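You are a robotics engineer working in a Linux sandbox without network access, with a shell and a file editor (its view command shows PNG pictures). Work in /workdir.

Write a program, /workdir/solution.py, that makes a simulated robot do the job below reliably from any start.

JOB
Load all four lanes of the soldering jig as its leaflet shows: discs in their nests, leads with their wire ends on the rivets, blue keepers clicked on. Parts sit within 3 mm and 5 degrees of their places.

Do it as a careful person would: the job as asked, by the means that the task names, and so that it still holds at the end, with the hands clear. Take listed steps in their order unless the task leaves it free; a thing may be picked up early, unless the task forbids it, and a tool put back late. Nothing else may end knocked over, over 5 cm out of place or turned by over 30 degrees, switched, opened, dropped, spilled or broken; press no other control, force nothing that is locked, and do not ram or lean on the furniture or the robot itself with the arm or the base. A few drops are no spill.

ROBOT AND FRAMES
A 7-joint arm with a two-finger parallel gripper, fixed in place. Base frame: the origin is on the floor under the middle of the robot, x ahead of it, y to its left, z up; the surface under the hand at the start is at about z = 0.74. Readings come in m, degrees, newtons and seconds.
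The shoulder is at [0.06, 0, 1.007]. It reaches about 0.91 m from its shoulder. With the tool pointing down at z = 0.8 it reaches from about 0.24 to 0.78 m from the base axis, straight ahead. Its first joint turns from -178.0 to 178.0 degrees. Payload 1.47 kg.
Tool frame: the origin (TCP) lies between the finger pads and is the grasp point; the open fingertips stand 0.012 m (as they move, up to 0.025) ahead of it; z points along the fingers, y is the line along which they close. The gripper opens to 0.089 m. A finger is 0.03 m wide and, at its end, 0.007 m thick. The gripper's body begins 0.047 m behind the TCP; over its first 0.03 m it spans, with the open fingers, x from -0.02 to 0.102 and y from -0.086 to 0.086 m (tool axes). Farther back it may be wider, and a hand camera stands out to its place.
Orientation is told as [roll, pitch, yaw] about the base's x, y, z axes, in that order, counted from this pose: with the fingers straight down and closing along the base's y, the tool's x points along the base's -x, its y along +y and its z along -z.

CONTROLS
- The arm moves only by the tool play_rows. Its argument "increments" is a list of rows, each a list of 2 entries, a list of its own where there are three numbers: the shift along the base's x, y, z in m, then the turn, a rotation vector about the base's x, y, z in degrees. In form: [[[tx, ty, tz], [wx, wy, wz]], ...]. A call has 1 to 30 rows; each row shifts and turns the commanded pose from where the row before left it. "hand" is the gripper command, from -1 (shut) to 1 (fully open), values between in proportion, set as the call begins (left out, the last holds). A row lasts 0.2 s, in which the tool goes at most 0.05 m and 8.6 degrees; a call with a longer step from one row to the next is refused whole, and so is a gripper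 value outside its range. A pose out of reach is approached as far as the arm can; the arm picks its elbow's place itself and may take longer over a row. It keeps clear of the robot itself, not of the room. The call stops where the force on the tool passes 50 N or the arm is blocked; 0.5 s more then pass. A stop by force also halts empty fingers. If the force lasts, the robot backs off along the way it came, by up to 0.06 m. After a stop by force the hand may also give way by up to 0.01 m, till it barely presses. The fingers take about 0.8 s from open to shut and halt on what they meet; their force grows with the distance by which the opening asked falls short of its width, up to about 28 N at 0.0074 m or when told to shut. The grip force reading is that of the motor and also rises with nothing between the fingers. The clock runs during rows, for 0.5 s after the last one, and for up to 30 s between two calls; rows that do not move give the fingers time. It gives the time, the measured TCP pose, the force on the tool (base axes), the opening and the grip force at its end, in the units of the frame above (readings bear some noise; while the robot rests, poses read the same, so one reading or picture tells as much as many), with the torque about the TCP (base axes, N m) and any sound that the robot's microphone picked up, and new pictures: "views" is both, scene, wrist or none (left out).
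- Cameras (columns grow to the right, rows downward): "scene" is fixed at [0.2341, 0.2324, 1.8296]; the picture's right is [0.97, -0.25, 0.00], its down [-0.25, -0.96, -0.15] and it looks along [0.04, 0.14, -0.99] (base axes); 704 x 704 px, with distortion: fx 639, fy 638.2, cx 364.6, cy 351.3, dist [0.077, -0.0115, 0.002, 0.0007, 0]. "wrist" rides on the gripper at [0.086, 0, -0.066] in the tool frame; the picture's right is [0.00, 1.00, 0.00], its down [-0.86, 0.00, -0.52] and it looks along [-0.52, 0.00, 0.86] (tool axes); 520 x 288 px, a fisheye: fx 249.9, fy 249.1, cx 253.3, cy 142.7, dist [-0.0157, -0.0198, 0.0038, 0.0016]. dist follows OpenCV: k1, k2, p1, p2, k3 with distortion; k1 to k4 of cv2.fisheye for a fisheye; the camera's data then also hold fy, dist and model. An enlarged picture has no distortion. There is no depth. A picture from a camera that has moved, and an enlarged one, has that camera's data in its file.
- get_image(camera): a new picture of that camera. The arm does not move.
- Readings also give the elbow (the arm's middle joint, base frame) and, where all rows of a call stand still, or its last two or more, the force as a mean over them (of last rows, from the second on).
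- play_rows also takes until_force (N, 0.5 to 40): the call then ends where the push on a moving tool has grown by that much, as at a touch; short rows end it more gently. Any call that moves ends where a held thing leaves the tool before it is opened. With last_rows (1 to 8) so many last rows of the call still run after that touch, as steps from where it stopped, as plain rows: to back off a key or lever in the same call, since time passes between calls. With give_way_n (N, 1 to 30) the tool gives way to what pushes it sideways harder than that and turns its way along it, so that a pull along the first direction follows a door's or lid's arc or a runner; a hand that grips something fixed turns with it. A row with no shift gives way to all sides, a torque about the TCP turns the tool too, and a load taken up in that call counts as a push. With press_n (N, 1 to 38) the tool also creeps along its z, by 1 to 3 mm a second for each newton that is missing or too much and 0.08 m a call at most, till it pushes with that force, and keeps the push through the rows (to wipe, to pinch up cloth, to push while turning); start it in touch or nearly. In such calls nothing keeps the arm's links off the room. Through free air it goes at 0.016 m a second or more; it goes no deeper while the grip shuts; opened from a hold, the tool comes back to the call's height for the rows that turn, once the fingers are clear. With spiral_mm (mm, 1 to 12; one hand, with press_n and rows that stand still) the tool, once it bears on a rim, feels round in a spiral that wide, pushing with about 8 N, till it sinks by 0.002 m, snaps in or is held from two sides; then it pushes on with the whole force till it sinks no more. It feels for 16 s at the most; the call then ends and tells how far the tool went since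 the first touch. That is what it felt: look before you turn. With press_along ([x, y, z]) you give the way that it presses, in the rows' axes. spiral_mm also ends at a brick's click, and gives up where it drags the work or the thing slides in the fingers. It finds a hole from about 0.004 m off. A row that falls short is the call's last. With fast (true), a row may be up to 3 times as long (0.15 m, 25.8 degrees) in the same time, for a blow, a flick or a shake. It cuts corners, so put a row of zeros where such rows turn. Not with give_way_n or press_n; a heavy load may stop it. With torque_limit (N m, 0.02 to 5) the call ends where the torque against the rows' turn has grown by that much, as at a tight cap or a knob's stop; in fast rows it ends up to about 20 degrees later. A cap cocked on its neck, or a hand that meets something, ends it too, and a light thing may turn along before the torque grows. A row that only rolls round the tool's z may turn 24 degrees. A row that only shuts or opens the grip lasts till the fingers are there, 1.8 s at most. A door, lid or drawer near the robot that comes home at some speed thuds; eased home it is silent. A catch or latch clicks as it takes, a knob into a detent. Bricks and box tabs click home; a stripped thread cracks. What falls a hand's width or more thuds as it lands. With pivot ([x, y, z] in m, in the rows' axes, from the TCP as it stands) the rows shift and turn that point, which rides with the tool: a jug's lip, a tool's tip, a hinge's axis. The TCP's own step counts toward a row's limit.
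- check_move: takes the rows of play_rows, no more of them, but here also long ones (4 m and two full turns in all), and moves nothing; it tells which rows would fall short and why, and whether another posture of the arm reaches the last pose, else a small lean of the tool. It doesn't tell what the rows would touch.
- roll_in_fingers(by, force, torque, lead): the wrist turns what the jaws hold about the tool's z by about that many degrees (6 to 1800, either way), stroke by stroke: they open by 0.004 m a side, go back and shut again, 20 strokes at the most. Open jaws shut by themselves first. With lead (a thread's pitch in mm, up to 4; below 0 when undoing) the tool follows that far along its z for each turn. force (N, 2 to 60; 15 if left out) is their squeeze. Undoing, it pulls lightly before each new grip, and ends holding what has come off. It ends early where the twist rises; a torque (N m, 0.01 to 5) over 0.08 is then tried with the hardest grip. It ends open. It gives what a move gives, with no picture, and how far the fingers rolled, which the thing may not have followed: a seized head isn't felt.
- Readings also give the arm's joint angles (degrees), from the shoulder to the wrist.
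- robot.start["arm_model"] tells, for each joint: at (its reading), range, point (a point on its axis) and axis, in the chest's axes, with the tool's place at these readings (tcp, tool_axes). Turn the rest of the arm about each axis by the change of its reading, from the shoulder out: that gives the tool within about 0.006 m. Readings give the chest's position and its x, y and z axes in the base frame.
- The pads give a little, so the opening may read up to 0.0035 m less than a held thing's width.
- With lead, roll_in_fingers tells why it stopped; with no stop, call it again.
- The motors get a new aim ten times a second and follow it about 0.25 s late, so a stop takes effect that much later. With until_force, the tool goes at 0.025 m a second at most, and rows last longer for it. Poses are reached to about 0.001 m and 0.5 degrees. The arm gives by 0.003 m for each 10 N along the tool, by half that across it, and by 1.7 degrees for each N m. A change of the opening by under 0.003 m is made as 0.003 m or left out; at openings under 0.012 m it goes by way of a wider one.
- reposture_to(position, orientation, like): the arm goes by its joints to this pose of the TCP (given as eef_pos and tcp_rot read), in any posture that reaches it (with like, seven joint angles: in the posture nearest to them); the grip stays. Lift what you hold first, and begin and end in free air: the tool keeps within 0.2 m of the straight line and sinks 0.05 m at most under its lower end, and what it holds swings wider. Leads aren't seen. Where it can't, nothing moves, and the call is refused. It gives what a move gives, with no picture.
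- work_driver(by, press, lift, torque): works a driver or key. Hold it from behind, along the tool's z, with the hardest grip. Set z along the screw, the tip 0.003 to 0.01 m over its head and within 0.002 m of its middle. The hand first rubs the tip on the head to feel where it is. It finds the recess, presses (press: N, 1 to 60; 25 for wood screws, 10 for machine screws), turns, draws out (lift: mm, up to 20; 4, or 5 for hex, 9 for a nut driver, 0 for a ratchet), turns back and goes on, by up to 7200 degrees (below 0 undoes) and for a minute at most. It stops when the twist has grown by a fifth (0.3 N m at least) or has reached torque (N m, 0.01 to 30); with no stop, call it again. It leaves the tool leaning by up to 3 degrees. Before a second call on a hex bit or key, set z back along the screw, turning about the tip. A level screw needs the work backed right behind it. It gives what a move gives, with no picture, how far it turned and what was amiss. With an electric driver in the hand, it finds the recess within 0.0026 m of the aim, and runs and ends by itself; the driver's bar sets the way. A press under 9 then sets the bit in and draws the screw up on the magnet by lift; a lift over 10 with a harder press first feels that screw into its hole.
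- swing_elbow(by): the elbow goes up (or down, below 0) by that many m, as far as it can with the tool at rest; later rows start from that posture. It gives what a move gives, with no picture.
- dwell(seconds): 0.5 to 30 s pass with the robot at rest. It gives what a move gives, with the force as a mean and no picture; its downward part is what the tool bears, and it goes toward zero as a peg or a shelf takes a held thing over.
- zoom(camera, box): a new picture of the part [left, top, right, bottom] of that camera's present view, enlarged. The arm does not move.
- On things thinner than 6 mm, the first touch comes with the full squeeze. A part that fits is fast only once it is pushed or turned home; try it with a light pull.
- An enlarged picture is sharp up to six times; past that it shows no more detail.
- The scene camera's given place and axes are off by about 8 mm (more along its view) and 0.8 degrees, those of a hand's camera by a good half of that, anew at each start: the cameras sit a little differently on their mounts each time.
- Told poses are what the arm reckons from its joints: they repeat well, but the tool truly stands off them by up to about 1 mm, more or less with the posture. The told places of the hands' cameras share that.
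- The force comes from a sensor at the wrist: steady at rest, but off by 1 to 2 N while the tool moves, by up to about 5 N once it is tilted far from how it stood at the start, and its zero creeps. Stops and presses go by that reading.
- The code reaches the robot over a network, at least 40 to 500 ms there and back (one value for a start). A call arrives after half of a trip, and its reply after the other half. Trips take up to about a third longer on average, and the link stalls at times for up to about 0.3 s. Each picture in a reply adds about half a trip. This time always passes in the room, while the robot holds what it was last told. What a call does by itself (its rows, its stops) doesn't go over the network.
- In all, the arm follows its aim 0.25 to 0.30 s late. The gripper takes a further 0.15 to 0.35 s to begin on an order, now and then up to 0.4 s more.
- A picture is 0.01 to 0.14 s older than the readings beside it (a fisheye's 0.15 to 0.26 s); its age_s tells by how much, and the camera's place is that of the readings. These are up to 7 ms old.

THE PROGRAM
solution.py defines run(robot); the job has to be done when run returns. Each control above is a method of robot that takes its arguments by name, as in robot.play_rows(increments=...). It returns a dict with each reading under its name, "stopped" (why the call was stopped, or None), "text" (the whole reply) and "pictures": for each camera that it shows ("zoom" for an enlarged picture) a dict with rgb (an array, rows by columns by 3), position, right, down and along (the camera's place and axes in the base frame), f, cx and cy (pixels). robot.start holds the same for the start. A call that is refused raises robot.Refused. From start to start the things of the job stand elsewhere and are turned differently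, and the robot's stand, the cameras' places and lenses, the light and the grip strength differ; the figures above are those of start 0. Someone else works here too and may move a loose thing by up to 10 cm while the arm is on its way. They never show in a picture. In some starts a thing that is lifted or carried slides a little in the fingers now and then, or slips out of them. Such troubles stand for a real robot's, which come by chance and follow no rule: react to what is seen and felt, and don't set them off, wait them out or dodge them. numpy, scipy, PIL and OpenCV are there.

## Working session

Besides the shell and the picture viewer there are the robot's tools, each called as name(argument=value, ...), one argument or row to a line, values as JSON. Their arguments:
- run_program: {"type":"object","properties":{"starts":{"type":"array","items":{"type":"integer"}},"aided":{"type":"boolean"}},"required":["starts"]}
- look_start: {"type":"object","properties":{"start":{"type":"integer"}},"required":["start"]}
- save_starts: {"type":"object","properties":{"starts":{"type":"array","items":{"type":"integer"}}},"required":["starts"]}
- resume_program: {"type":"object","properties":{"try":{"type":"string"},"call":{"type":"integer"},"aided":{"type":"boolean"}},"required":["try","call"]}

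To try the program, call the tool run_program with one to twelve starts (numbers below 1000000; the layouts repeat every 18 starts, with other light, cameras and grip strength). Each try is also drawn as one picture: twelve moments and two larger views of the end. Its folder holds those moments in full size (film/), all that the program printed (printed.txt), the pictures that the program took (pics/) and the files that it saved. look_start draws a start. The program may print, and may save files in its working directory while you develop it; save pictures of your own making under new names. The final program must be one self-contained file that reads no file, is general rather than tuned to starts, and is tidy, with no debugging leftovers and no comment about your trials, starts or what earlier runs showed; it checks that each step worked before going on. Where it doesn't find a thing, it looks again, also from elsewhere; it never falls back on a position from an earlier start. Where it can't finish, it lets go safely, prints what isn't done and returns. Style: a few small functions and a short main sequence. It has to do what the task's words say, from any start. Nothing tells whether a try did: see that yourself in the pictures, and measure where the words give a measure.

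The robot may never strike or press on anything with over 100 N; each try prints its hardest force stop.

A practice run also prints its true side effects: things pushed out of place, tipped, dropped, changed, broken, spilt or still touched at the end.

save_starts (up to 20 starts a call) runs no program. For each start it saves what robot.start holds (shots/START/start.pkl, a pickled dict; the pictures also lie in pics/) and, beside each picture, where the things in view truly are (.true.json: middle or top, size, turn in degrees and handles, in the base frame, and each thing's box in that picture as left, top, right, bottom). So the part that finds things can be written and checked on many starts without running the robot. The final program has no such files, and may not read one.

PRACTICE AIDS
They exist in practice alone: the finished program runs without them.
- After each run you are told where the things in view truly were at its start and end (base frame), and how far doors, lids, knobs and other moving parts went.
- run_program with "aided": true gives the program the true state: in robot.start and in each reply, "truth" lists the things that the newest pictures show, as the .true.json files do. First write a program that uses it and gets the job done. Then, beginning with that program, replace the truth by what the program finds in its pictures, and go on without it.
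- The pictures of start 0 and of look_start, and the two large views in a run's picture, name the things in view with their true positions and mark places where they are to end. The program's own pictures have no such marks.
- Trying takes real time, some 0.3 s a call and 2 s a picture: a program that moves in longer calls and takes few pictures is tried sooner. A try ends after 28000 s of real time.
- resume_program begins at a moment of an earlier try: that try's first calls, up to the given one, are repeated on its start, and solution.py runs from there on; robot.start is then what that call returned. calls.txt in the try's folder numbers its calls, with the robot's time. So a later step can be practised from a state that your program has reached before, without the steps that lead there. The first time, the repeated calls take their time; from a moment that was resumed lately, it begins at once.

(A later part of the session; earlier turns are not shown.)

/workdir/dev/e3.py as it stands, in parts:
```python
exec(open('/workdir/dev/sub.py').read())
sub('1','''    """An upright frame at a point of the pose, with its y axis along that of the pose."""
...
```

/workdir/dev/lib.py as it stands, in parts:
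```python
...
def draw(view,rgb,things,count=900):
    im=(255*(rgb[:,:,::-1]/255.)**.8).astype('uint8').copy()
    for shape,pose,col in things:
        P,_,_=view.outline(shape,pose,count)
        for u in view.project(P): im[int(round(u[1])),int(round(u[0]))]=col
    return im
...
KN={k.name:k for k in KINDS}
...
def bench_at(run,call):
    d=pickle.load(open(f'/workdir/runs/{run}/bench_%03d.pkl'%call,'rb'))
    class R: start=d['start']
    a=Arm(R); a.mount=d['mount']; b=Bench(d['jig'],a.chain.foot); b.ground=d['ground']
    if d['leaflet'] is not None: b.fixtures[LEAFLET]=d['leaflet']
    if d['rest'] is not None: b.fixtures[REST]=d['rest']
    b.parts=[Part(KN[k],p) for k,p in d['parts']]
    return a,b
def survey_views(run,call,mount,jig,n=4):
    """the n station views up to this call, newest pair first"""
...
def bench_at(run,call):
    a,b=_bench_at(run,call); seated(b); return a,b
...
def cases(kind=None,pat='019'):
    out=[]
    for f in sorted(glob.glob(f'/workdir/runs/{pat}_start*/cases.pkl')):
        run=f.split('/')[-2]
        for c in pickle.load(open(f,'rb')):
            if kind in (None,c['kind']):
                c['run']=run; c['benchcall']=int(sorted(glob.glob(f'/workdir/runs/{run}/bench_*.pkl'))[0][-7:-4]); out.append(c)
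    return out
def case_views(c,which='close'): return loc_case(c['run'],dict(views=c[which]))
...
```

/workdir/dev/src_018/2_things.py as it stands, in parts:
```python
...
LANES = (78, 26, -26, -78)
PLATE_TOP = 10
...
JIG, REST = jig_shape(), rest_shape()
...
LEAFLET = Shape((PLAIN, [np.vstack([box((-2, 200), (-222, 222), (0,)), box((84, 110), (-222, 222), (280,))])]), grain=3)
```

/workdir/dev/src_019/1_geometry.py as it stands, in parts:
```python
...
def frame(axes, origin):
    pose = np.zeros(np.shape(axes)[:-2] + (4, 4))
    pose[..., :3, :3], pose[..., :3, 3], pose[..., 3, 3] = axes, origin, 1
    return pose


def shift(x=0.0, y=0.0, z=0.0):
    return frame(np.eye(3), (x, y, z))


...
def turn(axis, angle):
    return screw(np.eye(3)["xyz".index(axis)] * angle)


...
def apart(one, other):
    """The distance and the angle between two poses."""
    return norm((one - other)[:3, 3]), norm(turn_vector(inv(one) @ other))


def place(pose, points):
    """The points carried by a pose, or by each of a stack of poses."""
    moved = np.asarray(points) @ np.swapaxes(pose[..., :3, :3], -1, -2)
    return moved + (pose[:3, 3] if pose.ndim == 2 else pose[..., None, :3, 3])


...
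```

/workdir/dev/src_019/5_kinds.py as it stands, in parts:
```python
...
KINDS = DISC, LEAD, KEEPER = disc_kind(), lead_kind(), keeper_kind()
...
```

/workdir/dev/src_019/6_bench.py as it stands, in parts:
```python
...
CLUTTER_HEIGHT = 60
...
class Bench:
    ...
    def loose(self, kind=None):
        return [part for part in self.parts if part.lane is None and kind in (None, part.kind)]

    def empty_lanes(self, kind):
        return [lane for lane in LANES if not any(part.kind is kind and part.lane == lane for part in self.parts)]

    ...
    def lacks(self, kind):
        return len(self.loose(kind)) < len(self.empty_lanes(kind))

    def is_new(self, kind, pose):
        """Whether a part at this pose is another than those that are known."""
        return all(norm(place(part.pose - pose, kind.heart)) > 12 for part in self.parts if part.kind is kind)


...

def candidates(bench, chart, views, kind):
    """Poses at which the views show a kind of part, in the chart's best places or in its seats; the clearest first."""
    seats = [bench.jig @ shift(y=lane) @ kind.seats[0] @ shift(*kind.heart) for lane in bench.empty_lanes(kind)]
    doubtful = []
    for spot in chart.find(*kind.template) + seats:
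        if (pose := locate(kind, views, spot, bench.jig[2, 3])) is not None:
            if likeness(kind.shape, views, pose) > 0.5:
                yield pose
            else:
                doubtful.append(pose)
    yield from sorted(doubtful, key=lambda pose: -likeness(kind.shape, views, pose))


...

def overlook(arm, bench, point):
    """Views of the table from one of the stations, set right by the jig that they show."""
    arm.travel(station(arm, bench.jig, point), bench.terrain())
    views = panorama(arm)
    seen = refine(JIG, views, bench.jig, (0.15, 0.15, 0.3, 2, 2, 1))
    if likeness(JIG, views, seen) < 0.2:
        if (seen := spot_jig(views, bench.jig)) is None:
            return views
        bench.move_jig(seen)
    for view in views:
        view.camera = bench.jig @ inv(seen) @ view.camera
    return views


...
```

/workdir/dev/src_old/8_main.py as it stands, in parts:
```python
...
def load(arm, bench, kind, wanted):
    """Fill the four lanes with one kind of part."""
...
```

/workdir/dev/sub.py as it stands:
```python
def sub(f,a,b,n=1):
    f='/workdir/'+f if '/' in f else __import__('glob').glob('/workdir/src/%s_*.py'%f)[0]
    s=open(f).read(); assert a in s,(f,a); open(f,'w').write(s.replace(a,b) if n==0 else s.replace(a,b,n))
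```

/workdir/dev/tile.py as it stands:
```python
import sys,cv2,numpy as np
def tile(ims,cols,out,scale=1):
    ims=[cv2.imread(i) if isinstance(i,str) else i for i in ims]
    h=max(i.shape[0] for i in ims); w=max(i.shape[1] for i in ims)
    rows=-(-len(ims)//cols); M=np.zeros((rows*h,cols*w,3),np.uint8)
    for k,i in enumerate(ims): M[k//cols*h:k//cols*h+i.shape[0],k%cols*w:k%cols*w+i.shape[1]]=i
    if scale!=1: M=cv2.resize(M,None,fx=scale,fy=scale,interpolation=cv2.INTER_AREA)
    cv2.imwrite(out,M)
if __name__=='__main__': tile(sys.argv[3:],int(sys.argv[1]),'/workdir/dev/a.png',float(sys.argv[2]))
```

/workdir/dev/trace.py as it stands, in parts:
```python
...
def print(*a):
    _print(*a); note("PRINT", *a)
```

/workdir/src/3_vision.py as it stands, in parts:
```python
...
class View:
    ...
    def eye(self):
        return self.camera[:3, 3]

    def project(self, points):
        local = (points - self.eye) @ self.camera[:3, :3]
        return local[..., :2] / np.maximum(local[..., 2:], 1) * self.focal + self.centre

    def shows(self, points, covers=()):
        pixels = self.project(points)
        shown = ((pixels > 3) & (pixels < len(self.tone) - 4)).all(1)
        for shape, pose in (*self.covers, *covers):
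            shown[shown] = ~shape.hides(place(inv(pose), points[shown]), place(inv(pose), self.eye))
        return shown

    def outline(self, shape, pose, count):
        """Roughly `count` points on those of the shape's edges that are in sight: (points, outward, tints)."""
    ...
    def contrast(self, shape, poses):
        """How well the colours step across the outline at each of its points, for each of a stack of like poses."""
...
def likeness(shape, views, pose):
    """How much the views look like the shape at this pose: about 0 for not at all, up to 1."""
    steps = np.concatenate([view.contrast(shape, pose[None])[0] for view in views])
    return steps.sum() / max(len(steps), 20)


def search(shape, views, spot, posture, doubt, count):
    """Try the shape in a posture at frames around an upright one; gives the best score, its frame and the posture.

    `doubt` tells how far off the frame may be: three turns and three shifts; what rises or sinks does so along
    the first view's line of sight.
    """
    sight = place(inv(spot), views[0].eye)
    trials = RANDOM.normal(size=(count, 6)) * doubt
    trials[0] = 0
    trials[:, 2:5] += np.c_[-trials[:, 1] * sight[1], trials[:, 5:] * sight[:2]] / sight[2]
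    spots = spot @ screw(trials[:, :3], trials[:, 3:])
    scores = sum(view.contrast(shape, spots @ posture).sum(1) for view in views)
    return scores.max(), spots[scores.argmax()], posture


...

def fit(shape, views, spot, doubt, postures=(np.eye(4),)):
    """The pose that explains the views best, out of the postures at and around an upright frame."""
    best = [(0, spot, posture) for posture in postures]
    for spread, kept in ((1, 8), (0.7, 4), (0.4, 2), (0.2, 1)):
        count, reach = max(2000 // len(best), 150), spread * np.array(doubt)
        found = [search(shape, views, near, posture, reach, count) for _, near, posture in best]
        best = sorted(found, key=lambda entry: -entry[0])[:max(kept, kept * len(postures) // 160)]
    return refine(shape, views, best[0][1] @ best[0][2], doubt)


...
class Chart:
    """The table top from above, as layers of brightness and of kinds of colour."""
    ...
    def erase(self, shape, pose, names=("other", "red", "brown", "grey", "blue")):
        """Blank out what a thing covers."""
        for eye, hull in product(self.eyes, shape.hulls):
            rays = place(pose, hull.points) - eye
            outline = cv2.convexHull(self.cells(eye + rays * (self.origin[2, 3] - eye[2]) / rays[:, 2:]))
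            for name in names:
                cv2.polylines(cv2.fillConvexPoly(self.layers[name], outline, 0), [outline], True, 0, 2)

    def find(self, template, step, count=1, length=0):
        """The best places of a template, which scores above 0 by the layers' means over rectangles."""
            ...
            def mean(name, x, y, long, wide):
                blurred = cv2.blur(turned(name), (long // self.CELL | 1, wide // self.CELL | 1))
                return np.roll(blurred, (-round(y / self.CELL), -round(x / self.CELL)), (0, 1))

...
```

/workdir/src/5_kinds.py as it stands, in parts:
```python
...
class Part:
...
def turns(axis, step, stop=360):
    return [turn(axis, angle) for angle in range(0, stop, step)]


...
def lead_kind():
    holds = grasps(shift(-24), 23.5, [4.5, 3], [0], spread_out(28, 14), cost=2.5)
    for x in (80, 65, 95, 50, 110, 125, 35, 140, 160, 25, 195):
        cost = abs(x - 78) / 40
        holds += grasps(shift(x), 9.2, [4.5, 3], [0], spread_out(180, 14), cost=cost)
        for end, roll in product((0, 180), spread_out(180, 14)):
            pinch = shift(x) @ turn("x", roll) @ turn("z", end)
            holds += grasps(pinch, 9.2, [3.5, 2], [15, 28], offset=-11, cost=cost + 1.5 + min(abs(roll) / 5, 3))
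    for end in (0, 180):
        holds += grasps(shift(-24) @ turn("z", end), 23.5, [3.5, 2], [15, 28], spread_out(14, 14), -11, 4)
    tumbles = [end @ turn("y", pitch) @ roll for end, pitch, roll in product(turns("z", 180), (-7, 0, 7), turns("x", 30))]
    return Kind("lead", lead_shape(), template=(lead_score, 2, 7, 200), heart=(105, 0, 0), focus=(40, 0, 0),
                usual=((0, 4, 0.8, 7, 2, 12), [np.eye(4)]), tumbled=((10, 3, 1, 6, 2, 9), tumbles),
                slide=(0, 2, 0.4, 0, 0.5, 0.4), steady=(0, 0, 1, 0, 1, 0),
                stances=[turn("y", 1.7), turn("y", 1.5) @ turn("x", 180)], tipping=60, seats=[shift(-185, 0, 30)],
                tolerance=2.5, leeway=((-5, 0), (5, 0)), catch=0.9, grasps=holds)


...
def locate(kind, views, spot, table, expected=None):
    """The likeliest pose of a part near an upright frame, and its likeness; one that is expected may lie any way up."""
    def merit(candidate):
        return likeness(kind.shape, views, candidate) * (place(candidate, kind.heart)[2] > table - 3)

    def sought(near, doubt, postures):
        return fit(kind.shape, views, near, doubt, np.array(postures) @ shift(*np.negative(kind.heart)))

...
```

```bash
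cd /workdir; python3 - <<'EOF'
exec(open('/workdir/dev/sub.py').read())
sub('5','stances=[turn("y", 1.7), turn("y", 1.5) @ turn("x", 180)]','stances=[turn("y", 1.5) @ roll for roll in turns("x", 180)]')
sub('5','''        return likeness(kind.shape, views, candidate) * (place(candidate, kind.heart)[2] > table - 3)
''','''        return likeness(kind.shape, views, candidate)
''')
sub('5','''np.array(postures) @ shift(*np.negative(kind.heart)))''','''np.array(postures) @ shift(*np.negative(kind.heart)), table + 1)''')
sub('3','def search(shape, views, spot, posture, doubt, count):','def search(shape, views, spot, posture, doubt, count, lowest):')
sub('3','''    trials[0] = 0
''','''    trials[0] = 0
    trials[:, 5] = np.maximum(trials[:, 5], lowest - spot[2, 3])
''')
sub('3','''def fit(shape, views, spot, doubt, postures=(np.eye(4),)):
    """The pose that explains the views best, out of the postures at and around an upright frame."""''','''def fit(shape, views, spot, doubt, postures=(np.eye(4),), lowest=0):
    """The pose that explains the views best, out of the postures around an upright frame, down to a lowest height."""''')
sub('3','reach, count) for _, near','reach, count, lowest) for _, near')
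s=open('/workdir/src/6_bench.py').read()
a=s.index('def candidates('); b=s.index('def overlook(')
s=s[:a]+'''def gather(bench, chart, views, kind):
    """Add the parts of a kind that the views show clearly, in the chart or in the seats; gives a few doubtful ones."""
    seats = [bench.jig @ shift(y=lane) @ kind.seats[0] @ shift(*kind.heart) for lane in bench.empty_lanes(kind)]
    doubtful = []
    for spot in chart.find(*kind.template) + seats:
        if not bench.lacks(kind):
            return []
        pose, merit = locate(kind, views, spot, bench.jig[2, 3])
        if merit > 0.5 and bench.is_new(kind, pose):
            bench.parts.append(Part(kind, pose))
            chart.erase(kind.shape, pose)
        elif merit > 0.15:
            doubtful.append((merit, Part(kind, pose)))
    return [part for _, part in sorted(doubtful, key=lambda entry: -entry[0]) if bench.is_new(kind, part.pose)]


def take_stock(bench, views):
    """Add to the bench what the views of the table show, the newest first; gives the parts that are doubtful."""
    origin = bench.jig @ shift(z=PLATE_TOP)
    for spot in Chart(views, origin).find(leaflet_score, 3):
        bench.fixtures[LEAFLET] = spot @ shift(z=-PLATE_TOP)
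    chart = Chart(views, origin, [(LEAFLET, bench.fixtures[LEAFLET])] if LEAFLET in bench.fixtures else [])
    chart.erase(JIG, bench.jig, ("other", "brown"))
    for spot in chart.find(rest_score, 3):
        bench.fixtures[REST] = fit(REST, views[:4], spot @ shift(z=-PLATE_TOP), (0, 0, 1, 3, 3, 0))
        chart.erase(REST, bench.fixtures[REST], ("other",))
    for part in bench.parts:
        chart.erase(part.kind.shape, part.pose)
    doubtful = [part for kind in (LEAD, KEEPER, DISC) for part in gather(bench, chart, views[:4], kind)]
    clutter = cv2.morphologyEx(chart.layers["other"], cv2.MORPH_OPEN, np.ones((9, 9)))
    brink = 1 - cv2.erode(np.float32(chart.top), np.ones((25, 25)))
    bench.ground = np.kron(np.where(clutter, CLUTTER_HEIGHT, -brink / 2), np.ones((Chart.CELL,) * 2, np.float32))
    return doubtful


'''+s[b:]
open('/workdir/src/6_bench.py','w').write(s)
EOF
cat > dev/r8.py <<'EOF'
# far views of the dropped parts: is each found clearly, or ranked among the doubtful?
exec(open('/workdir/dev/lib.py').read())
from multiprocessing import Pool
R={n:pickle.load(open(f'/workdir/dev/refs_{n}.pkl','rb')) for n in KN}; CS={n:cases(n) for n in KN}
def one(job):
    n,i=job; k=KN[n]; c=CS[n][i]; r=R[n][i]; a,b=bench_at(c['run'],c['benchcall']); V=case_views(c,'far')
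    b.parts=[Part(KN[m],p) for m,p in c['parts']]
    for m in KN:
        for j,o in enumerate(CS[m]):
            if o['run']==c['run'] and o['far'][0][0]<c['far'][0][0]: b.parts.append(Part(KN[m],R[m][j]))
    b.lacks=lambda kind: kind is k
    old=list(b.parts); t=time.time(); D=take_stock(b,V)
    def d(p): return norm(place(p.pose-r,k.heart))
    f=lambda ps:' '.join('%s%.2f%s'%('*' if d(p)<15 else '',likeness(k.shape,V,p.pose),'(e%.0f a%.0f)'%(d(p),apart(p.pose,r)[1]) if d(p)<15 else '') for p in ps)
    return '%s %d t%d ref %.2f %.0fs clear [%s] doubt [%s]'%(n,i,c['truth']['tilt'],likeness(k.shape,V,r),time.time()-t,f([p for p in b.parts if p not in old]),f(D[:5]))
with Pool(2) as P:
    for o in P.imap(one,[(n,i) for n in sys.argv[1:] for i in range(len(CS[n]))]): print(o,flush=True)
EOF
export OMP_NUM_THREADS=1 OPENBLAS_NUM_THREADS=1; time python3 dev/r8.py disc keeper lead
```

```text
disc 0 t38 ref 0.71 14s clear [0.59 *0.67(e2 a38)] doubt [0.42 0.39 0.35 0.35 0.32]
disc 1 t154 ref 0.67 17s clear [0.60 *0.51(e4 a180)] doubt [0.44 0.29 0.28 0.25 0.25]
disc 2 t154 ref 0.65 12s clear [*0.54(e4 a160)] doubt [0.45 *0.42(e14 a155) 0.38 0.36 0.33]
disc 3 t16 ref 0.66 12s clear [*0.62(e1 a11)] doubt [0.47 0.45 0.38 0.36 0.34]
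disc 4 t0 ref 0.58 13s clear [*0.57(e0 a2)] doubt [0.47 0.44 0.35 0.35 0.34]
disc 5 t88 ref 0.58 19s clear [] doubt [0.43 0.34 0.32 0.28 0.28]
disc 6 t0 ref 0.58 19s clear [*0.65(e1 a1)] doubt [0.42 0.36 0.28 0.28 0.27]
disc 7 t154 ref 0.76 21s clear [*0.52(e6 a180) 0.80] doubt [0.48 0.33 0.28 0.28 0.26]
disc 8 t8 ref 0.68 13s clear [0.80 *0.80(e2 a5)] doubt [0.47 0.44 0.35 0.32 0.31]
disc 9 t0 ref 0.49 19s clear [*0.50(e1 a1)] doubt [0.49 0.41 0.33 0.33 0.32]
disc 10 t154 ref 0.75 12s clear [*0.54(e4 a156)] doubt [0.39 0.39 0.38 0.35 0.33]
disc 11 t0 ref 0.61 14s clear [*0.57(e1 a1)] doubt [0.48 0.43 0.39 0.36 0.35]
disc 12 t0 ref 0.54 12s clear [*0.51(e1 a1)] doubt [0.50 0.36 0.35 0.34 0.33]
disc 13 t0 ref 0.55 13s clear [*0.54(e1 a3)] doubt [0.45 0.36 0.33 0.32 0.31]
disc 14 t0 ref 0.63 17s clear [*0.58(e2 a2)] doubt [0.44 0.39 0.37 0.34 0.32]
disc 15 t0 ref 0.57 15s clear [*0.59(e1 a2)] doubt [0.48 0.38 0.36 0.35 0.32]
disc 16 t0 ref 0.69 17s clear [*0.70(e1 a1)] doubt [0.44 0.39 0.36 0.36 0.34]
disc 17 t0 ref 0.78 14s clear [0.71 *0.77(e1 a1)] doubt [0.39 0.38 0.36 0.36 0.33]
disc 18 t171 ref 0.68 20s clear [*0.57(e2 a174) 0.72] doubt [0.40 0.40 0.39 0.35 0.34]
disc 19 t0 ref 0.74 20s clear [*0.74(e3 a1) 0.72] doubt [0.43 0.39 0.37 0.37 0.36]
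disc 20 t172 ref 0.71 16s clear [*0.53(e1 a173)] doubt [0.43 0.40 0.38 0.38 0.37]
disc 21 t0 ref 0.65 17s clear [*0.63(e0 a1)] doubt [0.44 0.42 0.40 0.39 0.39]
disc 22 t171 ref 0.83 11s clear [] doubt [*0.46(e0 a172) 0.42 0.41 0.39 0.38]
disc 23 t0 ref 0.51 12s clear [*0.51(e1 a1)] doubt [0.45 0.44 0.40 0.39 0.38]
disc 24 t154 ref 0.78 16s clear [*0.57(e4 a154)] doubt [0.43 0.34 0.34 0.33 0.33]
disc 25 t154 ref 0.75 14s clear [*0.59(e1 a159)] doubt [0.43 0.42 0.41 0.38 0.36]
disc 26 t0 ref 0.62 15s clear [*0.61(e0 a1)] doubt [0.41 0.39 0.34 0.34 0.34]
disc 27 t0 ref 0.72 16s clear [*0.75(e1 a1)] doubt [0.45 0.41 0.36 0.36 0.36]
keeper 0 t90 ref 0.64 9s clear [*0.64(e1 a2)] doubt [0.29 0.28 0.28 0.25]
keeper 1 t90 ref 0.50 11s clear [*0.52(e2 a179)] doubt [0.29 0.26 0.26 0.25]
keeper 2 t90 ref 0.65 8s clear [*0.69(e3 a179)] doubt [0.29 0.28 0.28 0.24]
keeper 3 t0 ref 0.70 12s clear [*0.68(e0 a180)] doubt [0.27 0.24 0.23 0.22]
keeper 4 t0 ref 0.65 8s clear [*0.65(e0 a1)] doubt [0.28 0.24 0.24 0.23]
keeper 5 t90 ref 0.60 12s clear [*0.61(e0 a180)] doubt [0.28 0.25 0.23 0.23]
keeper 6 t90 ref 0.44 8s clear [] doubt [*0.47(e1 a180) 0.29 0.27 0.26 0.26]
keeper 7 t90 ref 0.44 11s clear [] doubt [*0.50(e2 a180) 0.30 0.28 0.28 0.27]
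keeper 8 t90 ref 0.62 8s clear [*0.62(e0 a1)] doubt [0.27 0.25 0.25 0.24]
keeper 9 t0 ref 0.61 12s clear [*0.60(e1 a2)] doubt [0.28 0.25 0.25 0.24]
keeper 10 t90 ref 0.49 10s clear [] doubt [*0.48(e0 a2) 0.26 0.26 0.25 0.24]
keeper 11 t90 ref 0.50 11s clear [] doubt [*0.48(e1 a3) 0.28 0.28 0.27 0.25]
keeper 12 t90 ref 0.56 12s clear [*0.63(e1 a1)] doubt [0.29 0.29 0.28 0.23]
keeper 13 t130 ref 0.73 8s clear [*0.55(e2 a123)] doubt [0.30 0.29 0.29 0.23]
keeper 14 t180 ref 0.74 13s clear [0.56 *0.60(e5 a179)] doubt [0.30 0.29 0.29 0.26]
keeper 15 t130 ref 0.60 9s clear [0.57] doubt [0.39 0.30 0.29 0.29 0.26]
keeper 16 t90 ref 0.70 10s clear [] doubt [0.29 0.28 0.28 0.27]
keeper 17 t72 ref 0.63 9s clear [] doubt [*0.39(e6 a70) *0.39(e8 a77) 0.29 0.28 0.28]
keeper 18 t90 ref 0.59 8s clear [*0.59(e0 a180)] doubt [0.28 0.27 0.27 0.25]
keeper 19 t0 ref 0.53 8s clear [*0.56(e1 a1)] doubt [0.26 0.26 0.26 0.23]
keeper 20 t116 ref 0.52 8s clear [] doubt [*0.43(e12 a129) 0.30 0.26 0.25 0.25]
lead 0 t14 ref 0.57 8s clear [*0.57(e3 a19)] doubt []
lead 1 t156 ref 0.45 11s clear [] doubt [*0.39(e3 a21)]
lead 2 t59 ref 0.35 8s clear [] doubt [*0.43(e4 a61)]
lead 3 t2 ref 0.66 9s clear [*0.64(e0 a2)] doubt []
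lead 4 t54 ref 0.53 10s clear [] doubt [*0.46(e2 a60)]
lead 5 t5 ref 0.53 8s clear [*0.52(e2 a1)] doubt []
lead 6 t172 ref 0.62 10s clear [*0.65(e2 a17)] doubt []
lead 7 t5 ref 0.67 9s clear [*0.70(e2 a1)] doubt []
lead 8 t4 ref 0.62 9s clear [*0.63(e2 a1)] doubt []
lead 9 t176 ref 0.51 9s clear [] doubt [*0.46(e1 a1)]
lead 10 t173 ref 0.53 9s clear [] doubt []
lead 11 t135 ref 0.35 9s clear [] doubt [*0.26(e4 a58)]
lead 12 t22 ref 0.63 9s clear [*0.57(e1 a19)] doubt []
lead 13 t60 ref 0.57 7s clear [] doubt [*0.37(e0 a60) 0.33]
lead 14 t2 ref 0.60 7s clear [*0.61(e1 a19)] doubt [0.31]
lead 15 t29 ref 0.63 7s clear [] doubt [*0.49(e2 a21)]
lead 16 t106 ref 0.50 9s clear [] doubt [*0.35(e1 a120)]
lead 17 t179 ref 0.54 8s clear [] doubt [*0.42(e2 a2) 0.16]
lead 18 t170 ref 0.54 8s clear [] doubt [*0.41(e3 a2) 0.16]
lead 19 t18 ref 0.48 7s clear [] doubt [*0.49(e2 a19)]
lead 20 t11 ref 0.57 9s clear [*0.56(e2 a20)] doubt [0.26]
lead 21 t171 ref 0.55 7s clear [*0.54(e5 a19)] doubt [0.30]
real	6m57.904s
user	13m40.591s
sys	0m2.563s
```

```bash
cd /workdir; cat > dev/r9.py <<'EOF'
exec(open('/workdir/dev/lib.py').read())
R={n:pickle.load(open(f'/workdir/dev/refs_{n}.pkl','rb')) for n in KN}; CS={n:cases(n) for n in KN}
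ims=[]
for n,i in (('disc',5),('disc',9),('keeper',15)):
    k=KN[n]; c=CS[n][i]; r=R[n][i]; a,b=bench_at(c['run'],c['benchcall']); V=case_views(c,'far')
    b.parts=[Part(KN[m],p) for m,p in c['parts']]
    for m in KN:
        for j,o in enumerate(CS[m]):
            if o['run']==c['run'] and o['far'][0][0]<c['far'][0][0]: b.parts.append(Part(KN[m],R[m][j]))
    b.lacks=lambda kind: kind is k
    old=list(b.parts); D=take_stock(b,V)
    for p in [p for p in b.parts if p not in old]+D[:6]:
        out={}
        for v in V:
            P,O,T=v.outline(k.shape,p.pose,200); T=T[T.any(1)]; s=v.contrast(k.shape,p.pose[None])[0]
            for t,x in zip(T,s): out.setdefault(tuple(t),[]).append(x)
        print(n,i,place(inv(b.jig)@p.pose,k.heart).astype(int),'%.2f'%likeness(k.shape,V,p.pose),['%d:%.2f'%(len(x),np.mean(x)) for t,x in sorted(out.items())])
    for v in V[:4]:
        if v.shows(place(r,[k.heart]))[0]:
            im=draw(v,v.rgb,[(k.shape,p.pose,(0,255,255)) for p in D[:4]],100); u=v.project(place(r,k.heart)).astype(int); cv2.circle(im,tuple(u.tolist()),25,(0,0,255),1); ims.append(im)
tile(ims,3,'/workdir/dev/a.png',1)
EOF
python3 dev/r9.py
```

```text
disc 5 [-53 503   4] 0.41 ['56:0.27', '81:0.72', '14:-0.18', '27:0.11']
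disc 5 [16 64  4] 0.37 ['78:0.29', '70:0.53', '21:0.26', '46:0.29']
disc 5 [-214   17   -3] 0.33 ['78:0.25', '77:0.65', '23:0.18', '49:0.01']
disc 5 [-127  460    4] 0.32 ['74:0.28', '68:0.69', '21:-0.04', '49:0.01']
disc 5 [-114  -50   19] 0.31 ['77:0.35', '75:0.49', '21:0.06', '48:0.06']
disc 5 [-125  511   27] 0.30 ['37:0.02', '34:0.85', '10:-0.00', '20:0.01']
disc 9 [-88 -72  14] 0.50 ['103:0.29', '110:0.52', '35:0.63', '61:0.75']
disc 9 [-204  -76   14] 0.45 ['81:0.48', '104:0.78', '31:0.03', '49:-0.01']
disc 9 [-49 500   0] 0.39 ['71:0.29', '80:0.71', '16:-0.05', '40:0.08']
disc 9 [-227  433   14] 0.35 ['38:0.04', '62:0.68', '8:-0.04', '20:0.05']
disc 9 [-125  465    0] 0.34 ['75:0.25', '76:0.67', '15:-0.04', '46:0.05']
disc 9 [99 57  8] 0.33 ['74:0.16', '77:0.76', '20:-0.01', '47:0.02']
disc 9 [-213   73   -2] 0.32 ['79:0.26', '76:0.61', '21:0.15', '52:0.05']
keeper 15 [  44 -127    6] 0.57 ['156:0.57']
keeper 15 [171  94   8] 0.32 ['173:0.32']
keeper 15 [ 0 26 33] 0.29 ['168:0.29']
keeper 15 [ 0 77 35] 0.29 ['170:0.29']
keeper 15 [  0 -25  35] 0.28 ['168:0.28']
keeper 15 [ -1 -77  40] 0.26 ['220:0.26']
```

View /workdir/dev/a.png

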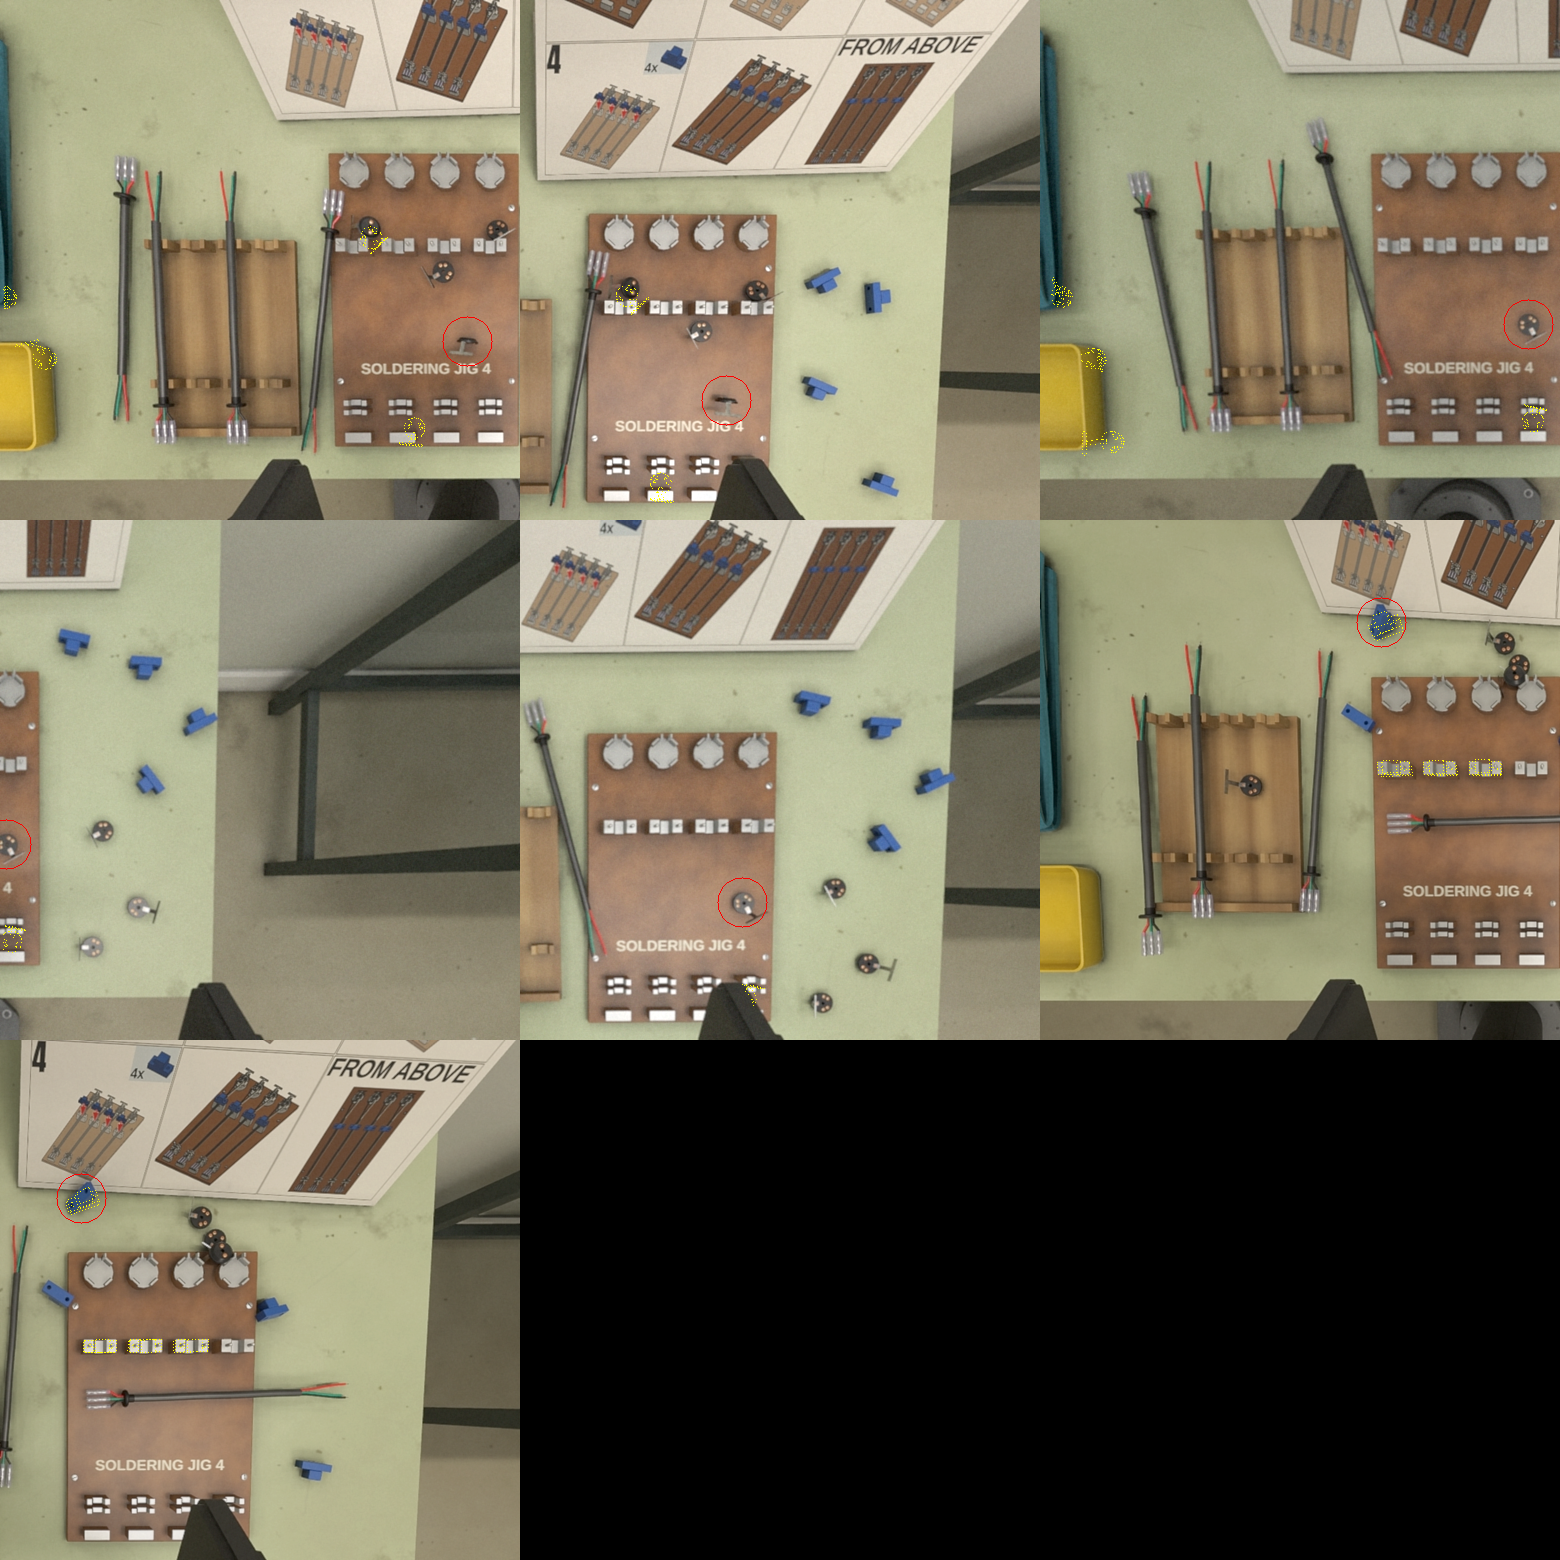

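```bash
cd /workdir; cat > dev/r10.py <<'EOF'
exec(open('/workdir/dev/lib.py').read())
from multiprocessing import Pool
def one(job):
    r,call=job; a,b=bench_at(r,call); V=survey_views(r,call-1,a.mount,b.jig); out=[]
    for k in KINDS:
        for y in LANES:
            out.append((k.name,y not in b.empty_lanes(k),likeness(k.shape,V,b.jig@shift(y=y)@k.seats[0]),r,call,y))
    out+=[(p.kind.name,'loose',likeness(p.kind.shape,V,p.pose),r,call,0) for p in b.loose()]
    return out
J=[(f.split('/')[1],int(f[-7:-4])) for f in sorted(glob.glob('runs/01[678]*/bench_*.pkl'))]
with Pool(2) as P: S=sum(P.map(one,J),[])
for n in KN:
    for s in (True,False,'loose'):
        v=sorted([x for x in S if x[:2]==(n,s)],key=lambda x:x[2]); print(n,s,len(v),np.percentile([x[2] for x in v],[0,1,5,50,95,99,100]),[x[3:] for x in (v[:2] if s else v[-2:])])
EOF
export OMP_NUM_THREADS=1 OPENBLAS_NUM_THREADS=1; time python3 dev/r10.py
```

```text
disc True 506 [0.62 0.66 0.7  0.77 0.83 0.85 0.87] [('017_start28', 301, 78), ('017_start28', 301, -26)]
disc False 162 [0.06 0.07 0.07 0.09 0.13 0.58 0.84] [('016_start11', 168, 78), ('016_start11', 212, 78)]
disc loose 160 [0.49 0.52 0.54 0.71 0.81 0.86 0.88] [('018_start48', 122, 0), ('018_start48', 163, 0)]
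lead True 328 [0.39 0.44 0.47 0.54 0.62 0.67 0.68] [('017_start28', 301, 26), ('017_start28', 301, -78)]
lead False 340 [-0.    0.    0.    0.02  0.05  0.06  0.07] [('016_start2', 187, 78), ('016_start2', 141, 78)]
lead loose 332 [0.45 0.46 0.49 0.61 0.71 0.73 0.75] [('017_start28', 192, 0), ('017_start28', 154, 0)]
keeper True 133 [0.64 0.65 0.67 0.72 0.75 0.76 0.77] [('017_start28', 531, 78), ('017_start28', 531, 26)]
keeper False 535 [0.14 0.15 0.16 0.19 0.23 0.25 0.26] [('018_start48', 79, 26), ('018_start48', 79, -26)]
keeper loose 535 [-0.    0.01  0.4   0.47  0.52  0.57  0.59] [('018_start38', 470, 0), ('018_start38', 392, 0)]
real	0m30.036s
user	0m52.187s
sys	0m2.762s
```

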